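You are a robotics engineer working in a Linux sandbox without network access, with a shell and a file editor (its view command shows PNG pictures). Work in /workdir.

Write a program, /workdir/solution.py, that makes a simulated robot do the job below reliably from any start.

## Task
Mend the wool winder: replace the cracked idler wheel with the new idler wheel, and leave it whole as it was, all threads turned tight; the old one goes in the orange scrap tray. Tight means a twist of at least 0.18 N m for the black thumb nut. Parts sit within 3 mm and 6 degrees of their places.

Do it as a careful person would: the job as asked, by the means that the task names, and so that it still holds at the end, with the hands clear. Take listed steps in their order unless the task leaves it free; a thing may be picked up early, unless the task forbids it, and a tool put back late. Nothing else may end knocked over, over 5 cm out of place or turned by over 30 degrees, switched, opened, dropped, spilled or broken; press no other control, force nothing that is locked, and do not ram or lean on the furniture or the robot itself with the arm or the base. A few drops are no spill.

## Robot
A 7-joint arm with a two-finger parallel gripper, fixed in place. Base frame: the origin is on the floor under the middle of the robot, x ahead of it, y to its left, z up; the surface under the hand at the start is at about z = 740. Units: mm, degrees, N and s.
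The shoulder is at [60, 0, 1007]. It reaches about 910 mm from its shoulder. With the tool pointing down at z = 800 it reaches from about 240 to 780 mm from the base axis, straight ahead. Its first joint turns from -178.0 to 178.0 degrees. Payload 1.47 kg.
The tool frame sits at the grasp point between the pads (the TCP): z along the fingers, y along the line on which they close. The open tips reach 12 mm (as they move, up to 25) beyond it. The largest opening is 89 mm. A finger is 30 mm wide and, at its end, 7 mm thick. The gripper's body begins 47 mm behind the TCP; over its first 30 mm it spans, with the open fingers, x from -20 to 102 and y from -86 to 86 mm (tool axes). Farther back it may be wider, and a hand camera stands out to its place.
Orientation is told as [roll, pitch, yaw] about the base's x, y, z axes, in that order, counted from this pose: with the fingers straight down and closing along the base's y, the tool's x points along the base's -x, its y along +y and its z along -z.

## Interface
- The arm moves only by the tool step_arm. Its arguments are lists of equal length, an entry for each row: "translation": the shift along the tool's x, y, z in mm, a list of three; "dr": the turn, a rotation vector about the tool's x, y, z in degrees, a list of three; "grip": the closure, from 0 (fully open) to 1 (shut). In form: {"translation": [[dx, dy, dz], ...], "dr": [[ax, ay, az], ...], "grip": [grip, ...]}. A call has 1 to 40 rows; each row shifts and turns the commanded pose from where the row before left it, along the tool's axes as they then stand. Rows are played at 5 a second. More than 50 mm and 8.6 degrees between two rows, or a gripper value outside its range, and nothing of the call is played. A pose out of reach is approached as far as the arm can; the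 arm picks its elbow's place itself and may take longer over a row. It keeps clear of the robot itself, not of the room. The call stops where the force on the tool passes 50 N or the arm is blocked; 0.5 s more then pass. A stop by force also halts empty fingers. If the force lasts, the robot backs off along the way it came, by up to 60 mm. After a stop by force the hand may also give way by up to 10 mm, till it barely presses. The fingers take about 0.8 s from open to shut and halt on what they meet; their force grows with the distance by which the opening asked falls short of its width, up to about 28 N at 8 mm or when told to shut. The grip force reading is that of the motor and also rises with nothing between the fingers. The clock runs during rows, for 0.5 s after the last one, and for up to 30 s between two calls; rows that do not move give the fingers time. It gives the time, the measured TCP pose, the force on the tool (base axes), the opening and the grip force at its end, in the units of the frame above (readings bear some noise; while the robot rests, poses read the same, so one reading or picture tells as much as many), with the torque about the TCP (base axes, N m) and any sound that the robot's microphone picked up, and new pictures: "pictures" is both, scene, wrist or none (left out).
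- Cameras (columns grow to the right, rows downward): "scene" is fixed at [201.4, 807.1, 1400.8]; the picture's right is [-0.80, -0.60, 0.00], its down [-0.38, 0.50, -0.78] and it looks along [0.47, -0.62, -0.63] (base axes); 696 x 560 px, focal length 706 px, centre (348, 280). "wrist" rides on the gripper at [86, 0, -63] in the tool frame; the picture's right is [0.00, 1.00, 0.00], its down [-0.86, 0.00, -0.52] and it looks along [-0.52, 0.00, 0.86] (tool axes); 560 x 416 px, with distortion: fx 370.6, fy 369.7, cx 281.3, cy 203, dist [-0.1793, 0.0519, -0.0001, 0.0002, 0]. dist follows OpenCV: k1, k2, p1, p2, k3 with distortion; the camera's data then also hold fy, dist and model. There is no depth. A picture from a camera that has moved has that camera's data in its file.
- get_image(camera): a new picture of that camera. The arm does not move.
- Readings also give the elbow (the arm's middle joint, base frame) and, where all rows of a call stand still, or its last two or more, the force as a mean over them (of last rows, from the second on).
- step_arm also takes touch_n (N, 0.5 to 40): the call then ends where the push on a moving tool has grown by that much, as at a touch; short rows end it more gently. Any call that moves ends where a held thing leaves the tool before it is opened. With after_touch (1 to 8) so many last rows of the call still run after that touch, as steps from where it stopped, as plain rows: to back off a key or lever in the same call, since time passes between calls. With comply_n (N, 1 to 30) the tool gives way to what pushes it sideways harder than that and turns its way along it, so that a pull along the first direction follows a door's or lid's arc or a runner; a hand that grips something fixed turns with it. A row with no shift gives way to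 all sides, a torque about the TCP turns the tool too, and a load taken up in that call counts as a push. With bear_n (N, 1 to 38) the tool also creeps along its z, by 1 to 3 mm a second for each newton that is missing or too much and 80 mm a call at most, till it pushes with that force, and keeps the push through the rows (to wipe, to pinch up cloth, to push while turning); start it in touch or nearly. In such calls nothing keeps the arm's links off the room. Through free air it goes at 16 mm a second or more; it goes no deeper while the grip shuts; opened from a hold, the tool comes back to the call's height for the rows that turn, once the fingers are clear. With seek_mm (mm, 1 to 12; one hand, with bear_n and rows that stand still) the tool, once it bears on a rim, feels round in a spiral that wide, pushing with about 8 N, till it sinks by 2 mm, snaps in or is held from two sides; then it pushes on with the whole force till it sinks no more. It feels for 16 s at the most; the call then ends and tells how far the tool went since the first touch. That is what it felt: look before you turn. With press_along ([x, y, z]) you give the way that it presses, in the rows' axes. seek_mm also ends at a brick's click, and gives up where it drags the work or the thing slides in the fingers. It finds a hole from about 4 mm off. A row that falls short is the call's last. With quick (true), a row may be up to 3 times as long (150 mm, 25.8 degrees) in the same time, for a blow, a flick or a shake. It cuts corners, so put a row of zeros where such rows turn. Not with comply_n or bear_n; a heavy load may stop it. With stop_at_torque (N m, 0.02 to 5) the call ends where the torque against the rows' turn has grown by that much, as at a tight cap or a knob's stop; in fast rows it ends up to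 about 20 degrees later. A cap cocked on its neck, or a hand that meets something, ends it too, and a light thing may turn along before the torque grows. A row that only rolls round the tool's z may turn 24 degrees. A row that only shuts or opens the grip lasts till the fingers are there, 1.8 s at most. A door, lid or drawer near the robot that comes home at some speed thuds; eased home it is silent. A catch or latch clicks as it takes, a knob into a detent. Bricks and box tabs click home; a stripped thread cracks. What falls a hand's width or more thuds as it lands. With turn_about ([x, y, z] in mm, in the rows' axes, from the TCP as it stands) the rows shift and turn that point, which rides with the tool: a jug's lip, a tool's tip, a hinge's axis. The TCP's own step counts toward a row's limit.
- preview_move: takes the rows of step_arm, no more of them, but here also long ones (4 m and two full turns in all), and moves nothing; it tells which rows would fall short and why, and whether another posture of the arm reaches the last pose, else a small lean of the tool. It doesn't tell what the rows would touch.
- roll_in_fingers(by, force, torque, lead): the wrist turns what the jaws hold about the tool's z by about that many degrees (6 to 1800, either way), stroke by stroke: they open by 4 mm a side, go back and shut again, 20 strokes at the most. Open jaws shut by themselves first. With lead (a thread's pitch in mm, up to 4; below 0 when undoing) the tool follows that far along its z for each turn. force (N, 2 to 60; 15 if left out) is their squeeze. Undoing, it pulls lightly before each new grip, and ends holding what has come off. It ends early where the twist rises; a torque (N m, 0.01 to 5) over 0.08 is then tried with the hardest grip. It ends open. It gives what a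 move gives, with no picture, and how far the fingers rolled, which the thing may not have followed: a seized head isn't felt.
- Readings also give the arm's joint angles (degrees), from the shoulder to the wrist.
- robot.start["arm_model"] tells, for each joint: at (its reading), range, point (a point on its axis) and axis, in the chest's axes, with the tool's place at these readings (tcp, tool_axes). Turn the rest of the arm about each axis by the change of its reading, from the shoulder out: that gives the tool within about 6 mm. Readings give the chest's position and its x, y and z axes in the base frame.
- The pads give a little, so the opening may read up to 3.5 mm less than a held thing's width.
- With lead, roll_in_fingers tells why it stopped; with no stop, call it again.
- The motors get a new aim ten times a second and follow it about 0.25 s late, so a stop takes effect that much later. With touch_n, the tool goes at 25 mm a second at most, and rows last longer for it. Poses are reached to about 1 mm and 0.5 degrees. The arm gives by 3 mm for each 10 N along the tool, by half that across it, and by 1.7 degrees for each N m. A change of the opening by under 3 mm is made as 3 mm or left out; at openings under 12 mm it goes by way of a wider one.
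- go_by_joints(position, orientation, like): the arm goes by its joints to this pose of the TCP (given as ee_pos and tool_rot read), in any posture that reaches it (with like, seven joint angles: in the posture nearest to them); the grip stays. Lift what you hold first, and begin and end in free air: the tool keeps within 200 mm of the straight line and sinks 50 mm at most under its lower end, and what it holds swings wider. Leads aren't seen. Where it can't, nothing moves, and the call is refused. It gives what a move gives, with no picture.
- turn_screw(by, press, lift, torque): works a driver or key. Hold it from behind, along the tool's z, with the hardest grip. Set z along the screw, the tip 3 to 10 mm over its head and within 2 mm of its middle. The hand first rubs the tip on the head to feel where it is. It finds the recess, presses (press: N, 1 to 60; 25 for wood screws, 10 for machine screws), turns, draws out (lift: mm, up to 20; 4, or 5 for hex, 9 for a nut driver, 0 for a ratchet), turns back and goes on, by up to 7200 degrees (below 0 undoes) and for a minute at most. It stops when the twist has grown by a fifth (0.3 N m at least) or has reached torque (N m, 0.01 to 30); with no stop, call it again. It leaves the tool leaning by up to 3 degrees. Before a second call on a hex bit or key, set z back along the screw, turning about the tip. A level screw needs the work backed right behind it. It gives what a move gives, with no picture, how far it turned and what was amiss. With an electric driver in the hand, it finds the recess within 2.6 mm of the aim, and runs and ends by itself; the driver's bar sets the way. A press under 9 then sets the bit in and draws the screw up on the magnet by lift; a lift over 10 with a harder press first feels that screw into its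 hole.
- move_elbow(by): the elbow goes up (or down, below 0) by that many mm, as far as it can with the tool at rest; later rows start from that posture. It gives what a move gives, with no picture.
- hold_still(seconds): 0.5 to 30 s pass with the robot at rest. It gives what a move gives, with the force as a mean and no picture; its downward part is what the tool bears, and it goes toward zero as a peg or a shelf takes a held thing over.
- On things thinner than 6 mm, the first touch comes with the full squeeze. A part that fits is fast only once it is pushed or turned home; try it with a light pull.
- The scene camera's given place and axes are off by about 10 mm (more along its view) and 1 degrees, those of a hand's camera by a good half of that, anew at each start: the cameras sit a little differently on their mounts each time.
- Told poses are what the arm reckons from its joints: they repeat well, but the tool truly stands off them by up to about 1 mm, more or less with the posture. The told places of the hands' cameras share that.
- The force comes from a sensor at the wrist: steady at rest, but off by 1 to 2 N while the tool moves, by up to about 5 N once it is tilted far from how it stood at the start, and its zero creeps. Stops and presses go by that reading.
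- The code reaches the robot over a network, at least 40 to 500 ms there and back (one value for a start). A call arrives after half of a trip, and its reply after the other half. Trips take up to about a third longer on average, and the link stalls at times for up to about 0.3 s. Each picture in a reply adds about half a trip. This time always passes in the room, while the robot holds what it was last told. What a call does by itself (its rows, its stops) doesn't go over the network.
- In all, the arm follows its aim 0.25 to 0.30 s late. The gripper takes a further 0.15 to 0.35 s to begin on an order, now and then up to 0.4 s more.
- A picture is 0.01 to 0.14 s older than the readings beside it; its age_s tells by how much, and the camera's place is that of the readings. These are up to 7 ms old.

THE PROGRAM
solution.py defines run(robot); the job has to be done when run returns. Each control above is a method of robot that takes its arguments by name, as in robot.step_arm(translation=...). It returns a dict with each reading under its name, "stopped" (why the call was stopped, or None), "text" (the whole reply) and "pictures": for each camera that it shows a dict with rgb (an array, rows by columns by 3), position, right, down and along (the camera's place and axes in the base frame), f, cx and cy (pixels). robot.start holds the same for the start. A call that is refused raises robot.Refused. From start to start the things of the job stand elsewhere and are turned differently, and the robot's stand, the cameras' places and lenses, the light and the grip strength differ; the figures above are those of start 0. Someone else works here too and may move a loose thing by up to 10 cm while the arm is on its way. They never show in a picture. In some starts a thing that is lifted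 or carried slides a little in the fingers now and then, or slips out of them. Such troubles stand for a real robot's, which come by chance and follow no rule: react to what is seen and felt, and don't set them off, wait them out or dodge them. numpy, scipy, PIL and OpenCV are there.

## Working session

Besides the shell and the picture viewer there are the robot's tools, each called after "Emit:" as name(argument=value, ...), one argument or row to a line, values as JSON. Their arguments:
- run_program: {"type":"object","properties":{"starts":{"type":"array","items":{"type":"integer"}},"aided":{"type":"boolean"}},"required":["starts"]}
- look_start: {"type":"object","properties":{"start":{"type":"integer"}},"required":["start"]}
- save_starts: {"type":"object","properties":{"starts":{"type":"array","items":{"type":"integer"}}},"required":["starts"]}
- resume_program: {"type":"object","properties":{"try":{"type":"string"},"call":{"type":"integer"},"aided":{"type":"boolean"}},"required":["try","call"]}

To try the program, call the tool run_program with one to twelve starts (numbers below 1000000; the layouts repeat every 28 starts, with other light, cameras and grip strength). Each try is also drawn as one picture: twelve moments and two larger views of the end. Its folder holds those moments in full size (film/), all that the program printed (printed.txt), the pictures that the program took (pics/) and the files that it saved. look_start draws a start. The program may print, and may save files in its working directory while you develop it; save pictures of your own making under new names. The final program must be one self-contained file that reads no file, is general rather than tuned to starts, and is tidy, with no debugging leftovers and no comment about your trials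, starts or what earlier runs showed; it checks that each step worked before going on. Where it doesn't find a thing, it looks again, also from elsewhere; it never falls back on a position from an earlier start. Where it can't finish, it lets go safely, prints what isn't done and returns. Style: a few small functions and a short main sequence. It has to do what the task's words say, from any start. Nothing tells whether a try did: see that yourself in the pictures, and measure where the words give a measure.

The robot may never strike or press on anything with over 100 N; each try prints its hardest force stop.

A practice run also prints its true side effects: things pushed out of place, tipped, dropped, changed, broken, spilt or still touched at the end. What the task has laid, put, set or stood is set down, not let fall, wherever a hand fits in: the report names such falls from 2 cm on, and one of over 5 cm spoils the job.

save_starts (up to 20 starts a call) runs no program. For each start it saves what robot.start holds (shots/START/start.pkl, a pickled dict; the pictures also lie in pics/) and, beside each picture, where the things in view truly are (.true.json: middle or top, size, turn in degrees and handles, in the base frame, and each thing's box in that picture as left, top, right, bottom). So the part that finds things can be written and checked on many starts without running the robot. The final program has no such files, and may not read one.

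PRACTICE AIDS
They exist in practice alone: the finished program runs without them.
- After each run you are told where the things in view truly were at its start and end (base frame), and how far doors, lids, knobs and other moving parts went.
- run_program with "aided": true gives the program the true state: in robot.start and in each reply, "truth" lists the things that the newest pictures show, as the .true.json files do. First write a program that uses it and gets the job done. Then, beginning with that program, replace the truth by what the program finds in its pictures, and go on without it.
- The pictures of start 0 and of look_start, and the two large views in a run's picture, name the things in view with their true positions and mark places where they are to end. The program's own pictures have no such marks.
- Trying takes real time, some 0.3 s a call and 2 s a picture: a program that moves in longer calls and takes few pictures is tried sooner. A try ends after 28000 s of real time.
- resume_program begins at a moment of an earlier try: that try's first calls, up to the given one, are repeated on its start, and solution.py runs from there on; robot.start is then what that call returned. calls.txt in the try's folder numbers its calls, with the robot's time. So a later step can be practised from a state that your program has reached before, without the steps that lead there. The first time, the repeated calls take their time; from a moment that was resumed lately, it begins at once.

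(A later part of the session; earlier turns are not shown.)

View /workdir/tmp/m_scene0.png

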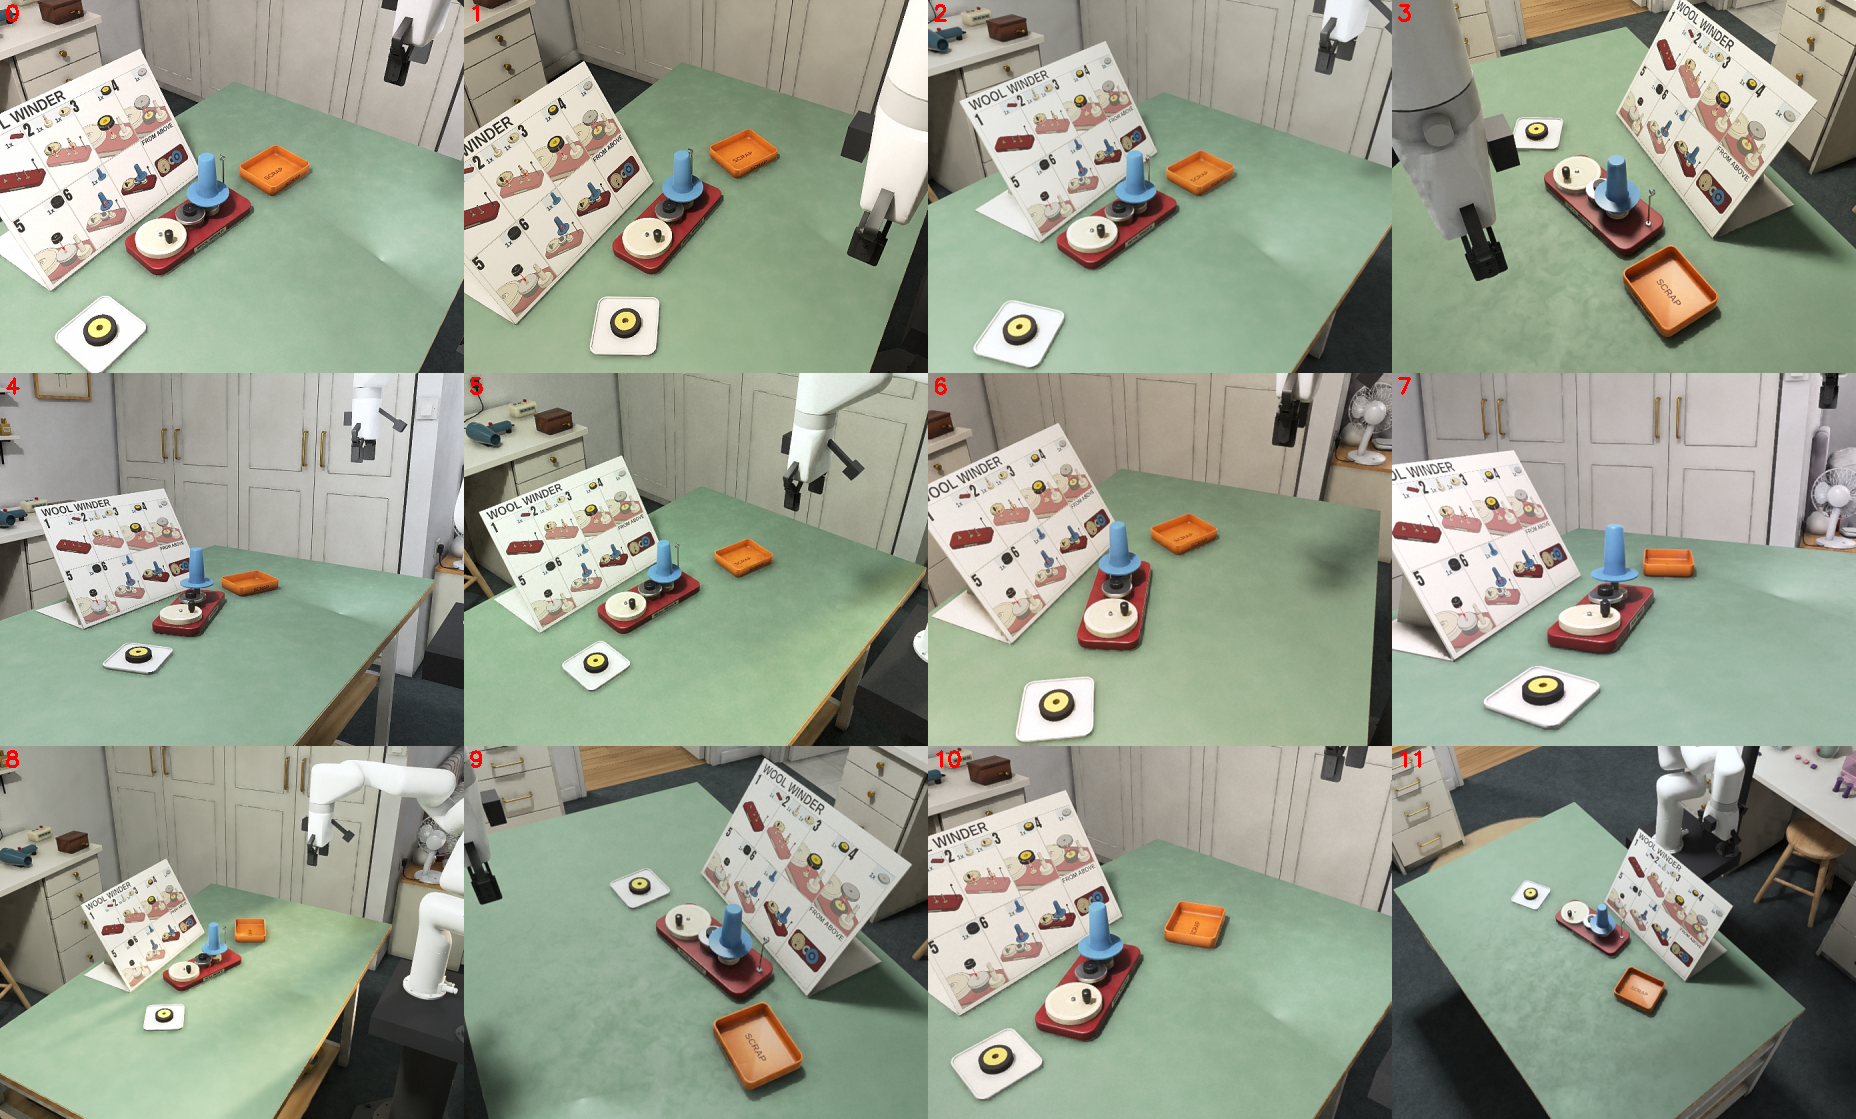

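View /workdir/tmp/m_scene1.png

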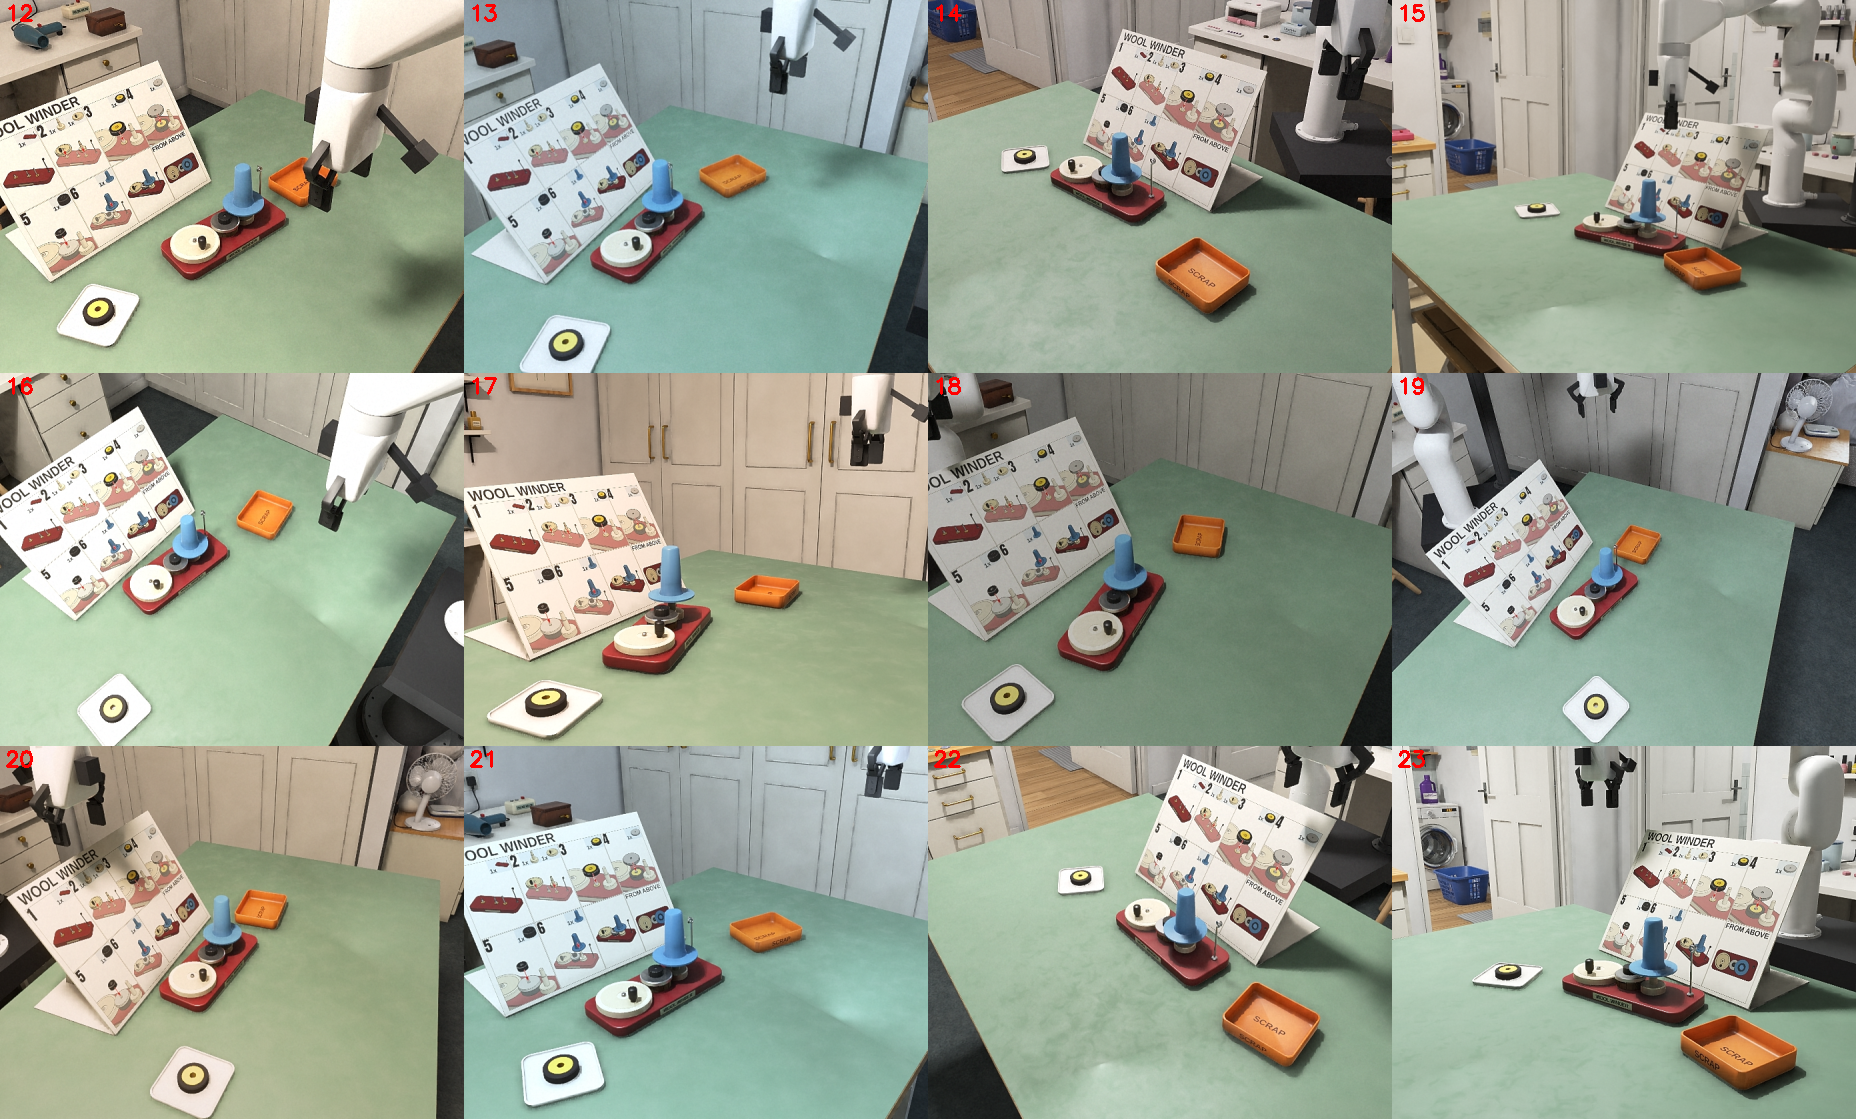

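View /workdir/tmp/m_scene2.png

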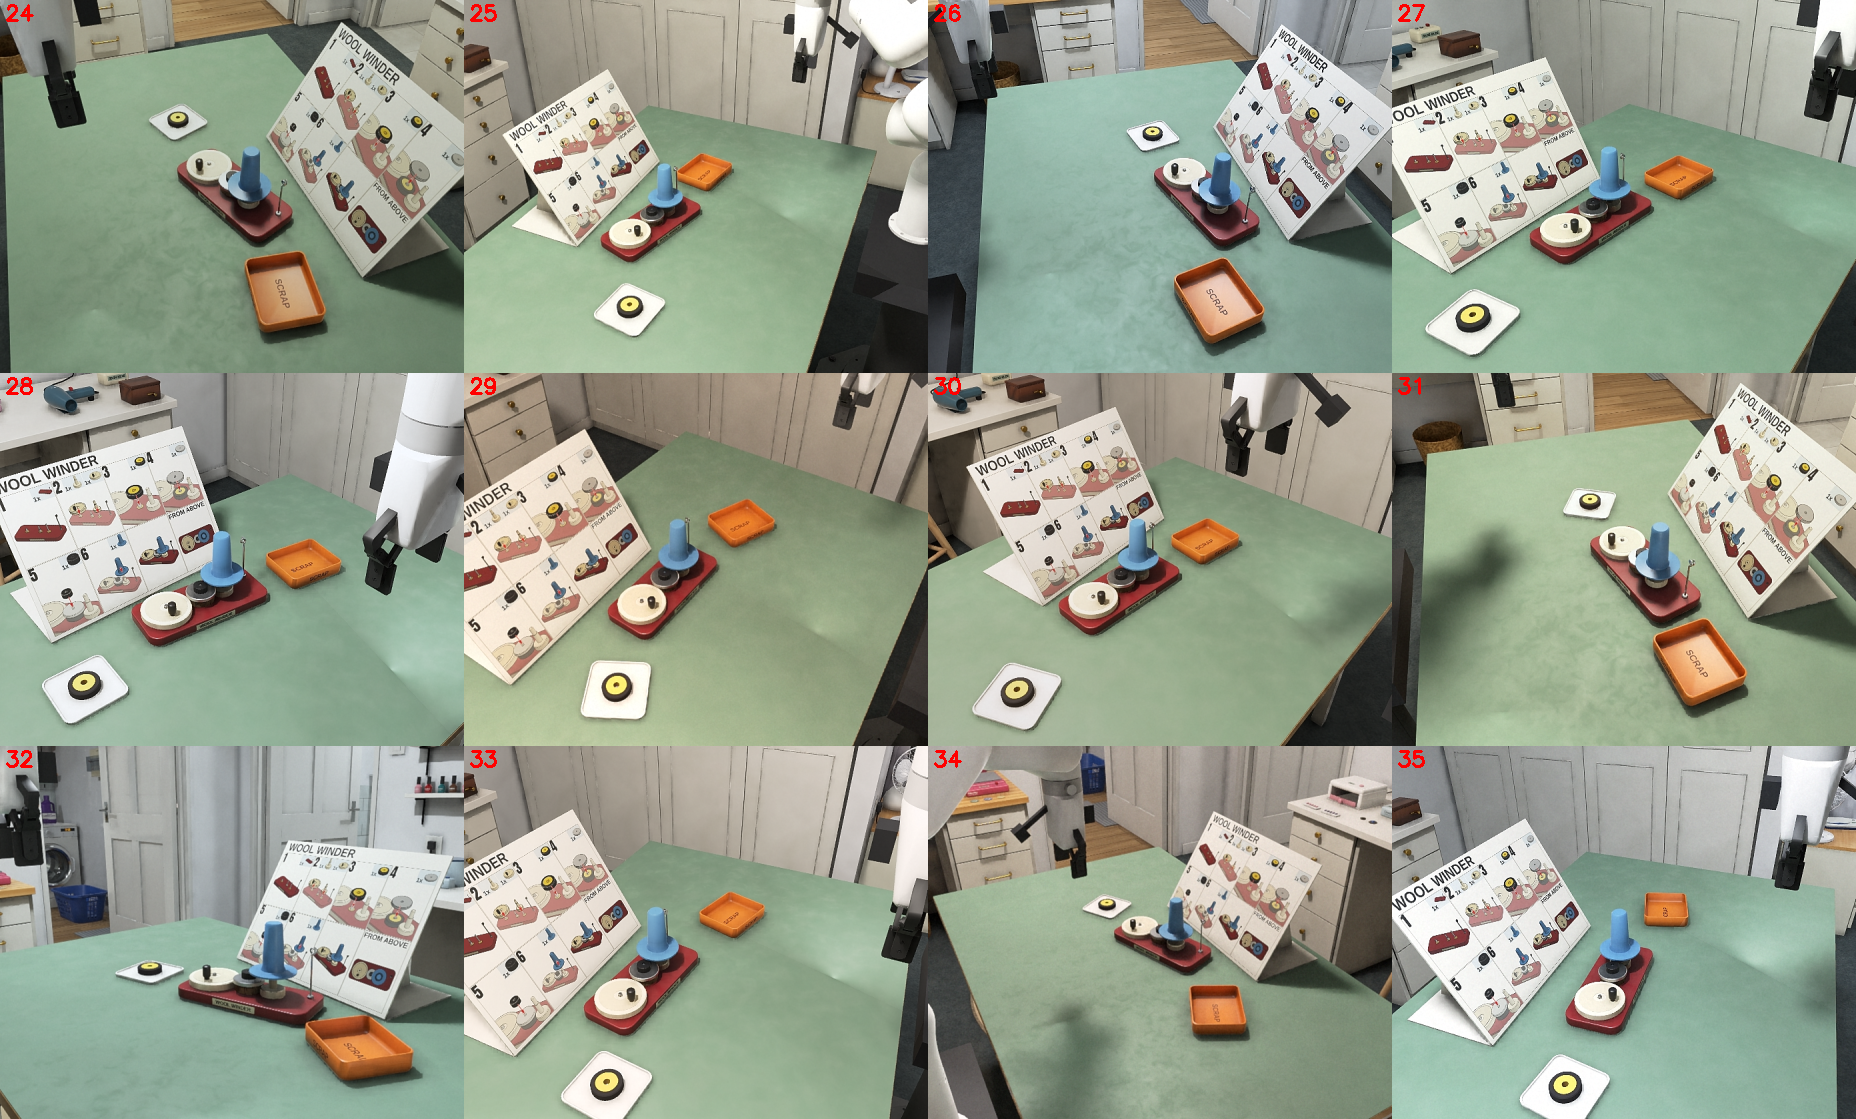

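```bash
cd /workdir; cat > tmp/tab.py <<'E'
import pickle, json, numpy as np, cv2
for s in range(40):
    d=pickle.load(open(f'shots/{s}/start.pkl','rb'))
    th={}
    for c in ('scene','wrist'):
        for t in json.load(open(f'shots/{s}/pics/000_{c}.true.json'))['things']: th[t['name']]=t
    b=th['wool winder base']; c=np.array(b['centre'][:2]); a=np.radians(b['yaw']); R=np.array([[np.cos(a),np.sin(a)],[-np.sin(a),np.cos(a)]])
    loc=lambda p:(R@(np.array(p[:2])-c)).round().astype(int).tolist()
    n=th['new idler wheel']; t=th['orange scrap tray inside']
    l=th.get('winder leaflet')
    print(s,'ee',[int(x) for x in d['ee_pos']],int(d['tool_rot'][2]),'sh z',d['chest position'][2],'W',c.astype(int).tolist(),b['yaw'],b['foot_top_z'][0],'r',int(np.hypot(*(c-[60,0]))),'new',n['centre'][:2],int(np.hypot(*(np.array(n['centre'][:2])-[60,0]))),loc(n['centre']),'tray',loc(t['top']),int(np.hypot(*(np.array(t['top'][:2])-[60,0]))),'leaf',(loc(l['centre']),l['yaw']-b['yaw'],l['size']) if l else None, set(th)-{'wool winder base','crank wheel','cone spindle','new idler wheel','wheel guard','blue winding cone','black thumb nut','cracked idler wheel','orange scrap tray inside','orange scrap tray','winder leaflet'})
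d=pickle.load(open(f'shots/28/start.pkl','rb'))
im=d['pictures']['scene']['rgb'][60:440,0:440,::-1]
cv2.imwrite('tmp/a.png',cv2.resize(im,None,fx=3,fy=3,interpolation=cv2.INTER_CUBIC))
E
python3 tmp/tab.py
```

```text
0 ee [400, 83, 1086] 0 sh z 1007.1 W [675, 313] -97.0 740.0 r 690 new [632.0, 583.0] 816 [-263, -76] tray [253, -2] 585 leaf None set()
1 ee [269, 373, 1094] 0 sh z 1006.9 W [650, 232] -92.0 740.0 r 633 new [583.0, 470.0] 703 [-236, -75] tray [272, -21] 561 leaf None set()
2 ee [437, -16, 1052] 0 sh z 1007.1 W [676, 344] -91.0 740.0 r 705 new [613.0, 639.0] 845 [-294, -68] tray [258, -12] 605 leaf None set()
3 ee [393, -244, 1061] 0 sh z 1007.1 W [628, -5] -75.0 740.0 r 568 new [585.0, 258.0] 584 [-265, 27] tray [230, -43] 632 leaf None set()
4 ee [439, -138, 1102] 0 sh z 1007.1 W [690, 312] -71.0 740.0 r 703 new [632.0, 562.0] 801 [-255, 27] tray [232, -97] 617 leaf None set()
5 ee [382, 133, 1072] 0 sh z 1007.0 W [679, 292] -97.0 740.0 r 684 new [617.0, 525.0] 765 [-224, -90] tray [301, -38] 545 leaf None set()
6 ee [400, 248, 1101] 0 sh z 1006.9 W [670, 331] -71.0 740.0 r 694 new [636.0, 593.0] 826 [-259, 53] tray [264, -122] 582 leaf None set()
7 ee [363, -286, 1102] 0 sh z 1007.0 W [678, 75] -86.0 740.0 r 622 new [650.0, 335.0] 678 [-261, -10] tray [321, -35] 653 leaf None set()
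8 ee [454, -56, 1076] 0 sh z 1007.0 W [707, 247] -110.0 740.0 r 692 new [673.0, 506.0] 794 [-232, -121] tray [275, 77] 626 leaf None set()
9 ee [317, 361, 1021] 0 sh z 1006.9 W [679, 286] -77.0 740.0 r 681 new [628.0, 535.0] 780 [-254, 6] tray [216, -99] 573 leaf None set()
10 ee [386, -4, 1119] 0 sh z 1007.2 W [643, 359] -68.0 740.0 r 684 new [629.0, 581.0] 813 [-211, 70] tray [253, -134] 558 leaf None set()
11 ee [177, 321, 1055] 0 sh z 1007.1 W [538, 158] 104.0 740.0 r 503 new [622.0, -98.0] 570 [-269, -20] tray [274, -99] 677 leaf ([184, 161], -13.0, [420.0, 193.0, 265.0]) set()
12 ee [415, 203, 1024] 0 sh z 1006.9 W [668, 172] -99.0 740.0 r 631 new [702.0, 459.0] 789 [-289, -11] tray [242, 17] 591 leaf None set()
13 ee [472, 70, 1042] 0 sh z 1007.0 W [658, 287] -91.0 740.0 r 663 new [614.0, 574.0] 797 [-286, -49] tray [279, -43] 550 leaf None set()
14 ee [223, 477, 1073] 0 sh z 1006.8 W [608, 290] 142.0 740.0 r 620 new [817.0, 158.0] 773 [-246, -25] tray [318, -97] 665 leaf None set()
15 ee [420, 330, 1019] 0 sh z 1006.9 W [507, 396] 155.0 740.0 r 597 new [777.0, 209.0] 746 [-324, 55] tray [218, -92] 640 leaf ([41, 217], -19.0, [420.0, 193.0, 265.0]) set()
16 ee [367, 200, 1109] 0 sh z 1006.8 W [690, 280] -99.0 740.0 r 689 new [570.0, 605.0] 791 [-302, -169] tray [282, -28] 558 leaf None set()
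17 ee [448, -87, 1040] 0 sh z 1007.1 W [670, 280] -73.0 740.0 r 671 new [649.0, 546.0] 803 [-261, 58] tray [282, -133] 565 leaf None set()
18 ee [165, -323, 1078] 0 sh z 1007.1 W [440, -492] 59.0 740.0 r 621 new [256.0, -659.0] 687 [-238, 72] tray [309, -70] 654 leaf ([78, 229], -14.0, [420.0, 193.0, 265.0]) set()
19 ee [128, 491, 1070] 0 sh z 1007.1 W [573, 328] 120.0 740.0 r 608 new [856.0, 240.0] 831 [-218, -201] tray [240, 44] 624 leaf None set()
20 ee [387, 60, 1067] 0 sh z 1007.1 W [589, 145] 84.0 740.0 r 548 new [678.0, -126.0] 630 [-260, -117] tray [251, -2] 682 leaf ([-47, 179], 6.0, [420.0, 193.0, 265.0]) set()
21 ee [450, -157, 1064] 0 sh z 1006.9 W [636, 328] -95.0 740.0 r 662 new [602.0, 567.0] 784 [-235, -55] tray [323, -2] 546 leaf None set()
22 ee [391, 246, 1058] 0 sh z 1007.1 W [600, 122] 92.0 740.0 r 553 new [639.0, -191.0] 609 [-314, -28] tray [277, -7] 669 leaf ([-46, 186], -2.0, [420.0, 193.0, 265.0]) set()
23 ee [430, -316, 1067] 0 sh z 1007.1 W [625, 21] 104.0 740.0 r 565 new [749.0, -212.0] 720 [-256, -64] tray [246, -90] 656 leaf ([20, 206], -14.0, [420.0, 193.0, 265.0]) set()
24 ee [384, 76, 1124] 0 sh z 1007.2 W [643, 194] -69.0 740.0 r 614 new [603.0, 469.0] 717 [-271, 61] tray [233, -91] 584 leaf None set()
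25 ee [381, -19, 1088] 0 sh z 1006.9 W [646, 263] -106.0 740.0 r 642 new [561.0, 517.0] 719 [-221, -152] tray [264, 53] 564 leaf None set()
26 ee [286, 393, 1031] 0 sh z 1006.9 W [669, 280] -73.0 740.0 r 670 new [624.0, 549.0] 787 [-270, 36] tray [221, -135] 545 leaf None set()
27 ee [249, 339, 1113] 0 sh z 1006.9 W [656, 325] -95.0 740.0 r 678 new [635.0, 644.0] 863 [-316, -49] tray [257, -22] 556 leaf None set()
28 ee [285, 299, 1055] 0 sh z 1007.1 W [675, 313] -97.0 740.0 r 690 new [632.0, 583.0] 816 [-263, -76] tray [253, -2] 585 leaf None set()
29 ee [423, -29, 1108] 0 sh z 1006.9 W [650, 232] -92.0 740.0 r 633 new [583.0, 470.0] 703 [-236, -75] tray [272, -21] 561 leaf None set()
30 ee [426, 304, 1113] 0 sh z 1007.0 W [676, 344] -91.0 740.0 r 705 new [613.0, 639.0] 845 [-294, -68] tray [258, -12] 605 leaf None set()
31 ee [427, 243, 1045] 0 sh z 1007.1 W [628, -5] -75.0 740.0 r 568 new [585.0, 258.0] 584 [-265, 27] tray [230, -43] 632 leaf None {'white spares dish'}
32 ee [306, 315, 1037] 0 sh z 1006.8 W [690, 312] -71.0 740.0 r 703 new [632.0, 562.0] 801 [-255, 27] tray [232, -97] 617 leaf None set()
33 ee [267, 378, 1068] 0 sh z 1006.9 W [679, 292] -97.0 740.0 r 684 new [617.0, 525.0] 765 [-224, -90] tray [301, -38] 545 leaf None set()
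34 ee [440, 302, 1038] 0 sh z 1007.0 W [670, 332] -71.0 740.0 r 694 new [636.0, 593.0] 826 [-258, 53] tray [265, -122] 582 leaf None set()
35 ee [388, 88, 1066] 0 sh z 1007.1 W [678, 75] -86.0 740.0 r 622 new [650.0, 335.0] 678 [-261, -10] tray [321, -35] 653 leaf None set()
36 ee [363, 145, 1103] 0 sh z 1007.0 W [707, 247] -110.0 740.0 r 692 new [673.0, 506.0] 794 [-232, -121] tray [275, 77] 626 leaf None set()
37 ee [466, -9, 1069] 0 sh z 1007.0 W [679, 286] -77.0 740.0 r 681 new [628.0, 535.0] 780 [-254, 6] tray [216, -99] 573 leaf None set()
38 ee [390, 32, 1062] 0 sh z 1007.1 W [643, 359] -68.0 740.0 r 684 new [629.0, 581.0] 813 [-211, 70] tray [253, -134] 558 leaf None set()
39 ee [368, 280, 1091] 0 sh z 1007.0 W [538, 158] 104.0 740.0 r 503 new [622.0, -98.0] 570 [-269, -20] tray [274, -99] 677 leaf ([184, 161], -13.0, [420.0, 193.0, 265.0]) set()
```

View /workdir/tmp/a.png

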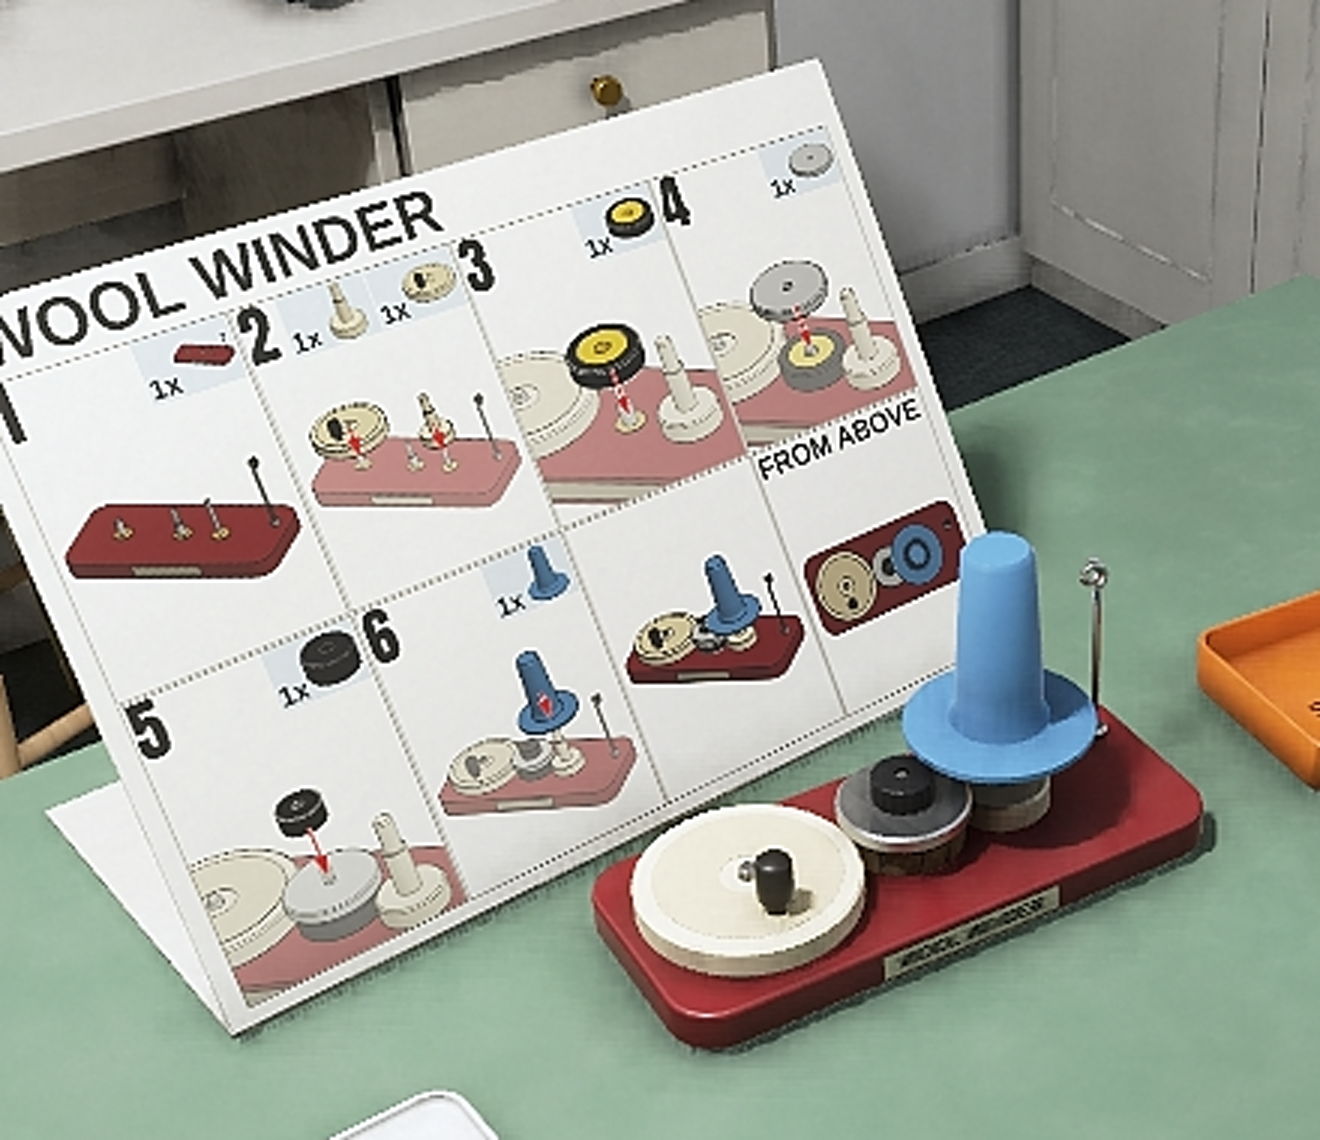

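```bash
cd /workdir; mkdir -p dev; cat > dev/base.py <<'E'
import numpy as np, cv2, pickle
from scipy.spatial.transform import Rotation as Rot
DOWN = np.diag([-1.0, 1.0, -1.0])
def rot_of(rpy): return Rot.from_euler('xyz', rpy, degrees=True).as_matrix() @ DOWN
def rpy_of(R): return Rot.from_matrix(R @ DOWN).as_euler('xyz', degrees=True)
def yawR(y, pitch=0): return rot_of([0, pitch, y])
class Arm:
    def __init__(s, robot):
        s.robot = robot; s.r = robot.start; s.grip = 0.0; s.log = []; s.truth = {}
        s.take(robot.start, 'start')
    def take(s, r, tag=''):
        if 'ee_pos' in r: s.r = r
        for t in r.get('truth', []) or []:
            if isinstance(t, dict): s.truth[t['name']] = t
        s.log.append((tag, r))
        print('--', tag, '|', ' ; '.join(l for l in r['text'].split('\n') if not l.startswith('chest')))
        return r
    def save(s): pickle.dump(s.log, open('log.pkl', 'wb'))
    @property
    def p(s): return np.array(s.r['ee_pos'], float)
    @property
    def R(s): return rot_of(s.r['tool_rot'])
    def move(s, p=None, R=None, grip=None, step=40, turn=8, hold=0, tag='move', **kw):
        p = s.p if p is None else np.array(p, float); R = s.R if R is None else R
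        if grip is not None: s.grip = grip
        rv = Rot.from_matrix(s.R.T @ R).as_rotvec()
        n = int(max(1, np.ceil(np.linalg.norm(p - s.p) / step), np.ceil(np.degrees(np.linalg.norm(rv)) / turn)))
        d = (p - s.p) / n
        tr = [((s.R @ Rot.from_rotvec(rv * i / n).as_matrix()).T @ d).tolist() for i in range(n)] + [[0, 0, 0]] * hold
        dr = [np.degrees(rv / n).tolist()] * n + [[0, 0, 0]] * hold
        return s.take(s.robot.step_arm(translation=tr, dr=dr, grip=[s.grip] * len(tr), **kw), tag)
    def still(s, n=1, grip=None, tag='still', **kw):
        if grip is not None: s.grip = grip
        return s.take(s.robot.step_arm(translation=[[0, 0, 0]] * n, dr=[[0, 0, 0]] * n, grip=[s.grip] * n, **kw), tag)
    def pic(s, cam='wrist', tag='pic'): return s.take(s.robot.get_image(camera=cam), tag)
E
cat > dev/e1.py <<'E'
def run(robot):
    a = Arm(robot)
    print(type(robot.start['truth']), robot.start['truth'])
    print([m for m in dir(robot) if not m.startswith('_')])
    W = np.array(a.truth['black thumb nut']['centre']); yaw = a.truth['wool winder base']['yaw']
    a.move([500, 300, 1000], yawR(yaw), pictures='both')
    a.move([500, 400, 850], yawR(yaw), pictures='both')
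    for g in (0, .2, .4, .6, .8, 1):
        a.still(1, grip=g, pictures='wrist', tag='grip %s' % g)
        a.move([500, 400, 775])
        a.move([500, 400, 740], touch_n=3, step=2, tag='touch')
        a.still(3)
        a.move([500, 400, 800])
    a.still(1, grip=0)
    a.move([500, 400, 950], pictures='scene')
    a.move([W[0], W[1], 950], pictures='both')
    ex = np.array([np.cos(np.radians(yaw)), np.sin(np.radians(yaw)), 0])
    a.move(np.array([W[0], W[1], 930]) + ex * 48.5, pictures='both')
    a.move(np.array([W[0], W[1], 900]) - ex * 40, pictures='both')
    a.move(np.array([W[0], W[1], 850]) - ex * 40, pictures='both')
    a.move(np.array([W[0], W[1], 950]) - ex * 40)
    r = a.pic(); print(r.keys())
    a.save()
E
cat dev/base.py dev/e1.py > solution.py
```

```text
(no output)
```

Emit:
run_program(
  starts=[0],
  aided=true,
)

```text
start 0: the program ran to its end; ended at 62 s after 40 calls; force stops 0; side effects: none; picture: runs/003_start0/film.png
truly, at the start (base frame, mm): wool winder base middle [675.0, 313.0, 791.0], turned -97.0 degrees; crank wheel middle [684.0, 387.0, 784.0], turned -97.0 degrees; cone spindle middle [670.0, 265.0, 795.0], turned -97.0 degrees; new idler wheel middle [632.0, 583.0, 751.0], turned -91.0 degrees; wheel guard middle [675.0, 313.0, 782.0], turned -97.0 degrees; blue winding cone middle [670.0, 265.0, 850.0], turned -97.0 degrees; black thumb nut middle [675.0, 313.0, 793.0], turned -97.0 degrees; cracked idler wheel middle [675.0, 313.0, 770.0], turned -97.0 degrees; orange scrap tray inside top [642.0, 62.0, 744.0], turned -99.0 degrees; orange scrap tray middle [642.0, 62.0, 755.0], turned -99.0 degrees
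truly, at the end (base frame, mm): wool winder base middle [675.0, 313.0, 791.0], turned -97.0 degrees; crank wheel middle [684.0, 387.0, 784.0], turned -97.0 degrees; cone spindle middle [670.0, 265.0, 795.0], turned -97.0 degrees; new idler wheel middle [632.0, 583.0, 751.0], turned -91.0 degrees; wheel guard middle [675.0, 313.0, 782.0], turned -97.0 degrees; blue winding cone middle [670.0, 265.0, 850.0], turned -97.0 degrees; black thumb nut middle [675.0, 313.0, 793.0], turned -97.0 degrees; cracked idler wheel middle [675.0, 313.0, 770.0], turned -97.0 degrees; orange scrap tray inside top [642.0, 62.0, 744.0], turned -99.0 degrees; winder leaflet middle [868.0, 374.0, 873.0], turned -88.0 degrees; white spares dish middle [632.0, 583.0, 744.0], turned -91.0 degrees; orange scrap tray middle [642.0, 62.0, 755.0], turned -99.0 degrees
.8] ; tool_rot: [0.1, 0.0, -96.9] ; ft_force: [0.0, -0.1, 0.0] ; mean force: [-0.08, -0.1, -0.01] ; ft_torque: [0.02, 0.01, 0.0] ; opening: 88.8 ; gripper_force: 0.1 ; joint angles: [62.2, 37.6, -23.9, 96.3, 18.8, 50.0, -52.5] ; elbow: [179.9, 181.9, 1209.9] ; joints allow a turn about the tool's z of: [250.0, -160.0]
-- move | t: 53.1 ; ee_pos: [500.4, 399.7, 949.7] ; tool_rot: [0.1, 0.0, -96.9] ; ft_force: [0.2, 0.2, -0.3] ; ft_torque: [-0.02, 0.03, 0.0] ; opening: 88.8 ; gripper_force: 0.1 ; joint angles: [63.9, 27.4, -27.8, 86.3, 13.2, 69.4, -49.0] ; elbow: [160.0, 148.0, 1245.9] ; joints allow a turn about the tool's z of: [240.0, -130.0]
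-- move | t: 55.2 ; ee_pos: [675.0, 312.2, 948.9] ; tool_rot: [0.0, 0.0, -96.9] ; ft_force: [0.0, 0.0, 0.0] ; ft_torque: [-0.01, 0.0, 0.0] ; opening: 88.8 ; gripper_force: 0.1 ; joint angles: [35.3, 55.4, -23.1, 38.9, 18.9, 88.1, -62.1] ; elbow: [291.0, 138.1, 1133.9] ; joints allow a turn about the tool's z of: [240.0, -120.0]
-- move | t: 56.6 ; ee_pos: [668.8, 265.8, 931.2] ; tool_rot: [0.1, 0.1, -96.8] ; ft_force: [-0.3, 0.2, 0.0] ; ft_torque: [-0.04, -0.03, -0.01] ; opening: 88.8 ; gripper_force: 0.1 ; joint angles: [39.0, 45.2, -27.5, 61.4, 19.7, 77.4, -68.6] ; elbow: [262.0, 133.2, 1179.9] ; joints allow a turn about the tool's z of: [250.0, -120.0]
-- move | t: 58.9 ; ee_pos: [679.7, 351.0, 901.8] ; tool_rot: [0.5, 0.3, -97.1] ; ft_force: [0.1, -0.6, 1.1] ; ft_torque: [0.07, 0.03, 0.0] ; opening: 88.8 ; gripper_force: 0.0 ; joint angles: [28.0, 67.5, 7.6, 22.7, -7.1, 89.4, -51.9] ; elbow: [313.2, 143.1, 1071.0] ; joints allow a turn about the tool's z of: [0.0, 0.0]
-- move | t: 60.2 ; ee_pos: [680.2, 353.6, 847.8] ; tool_rot: [0.1, 0.1, -97.0] ; ft_force: [-0.1, 0.4, -0.3] ; ft_torque: [-0.08, 0.0, 0.01] ; opening: 88.8 ; gripper_force: 0.0 ; joint angles: [28.7, 63.9, 2.8, 38.0, -2.5, 78.1, -52.5] ; elbow: [309.8, 140.0, 1089.2] ; joints allow a turn about the tool's z of: [240.0, -130.0]
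-- move | t: 61.6 ; ee_pos: [678.5, 353.2, 893.1] ; tool_rot: [0.2, 0.2, -97.0] ; ft_force: [-0.5, 0.3, 0.1] ; ft_torque: [-0.06, -0.05, 0.01] ; opening: 88.8 ; gripper_force: 0.0 ; joint angles: [29.2, 68.6, 2.9, 21.9, -2.7, 89.3, -52.8] ; elbow: [313.9, 145.0, 1064.9] ; out of reach, approached as far as the arm can: row 2 (row 2: the arm is stretched; short by 23.0 mm and 0.0 degrees) ; joints allow a turn about the tool's z of: [230.0, -120.0]
-- pic | taken
dict_keys(['stopped', 'text', 'taken', 'truth', 'pictures'])
```

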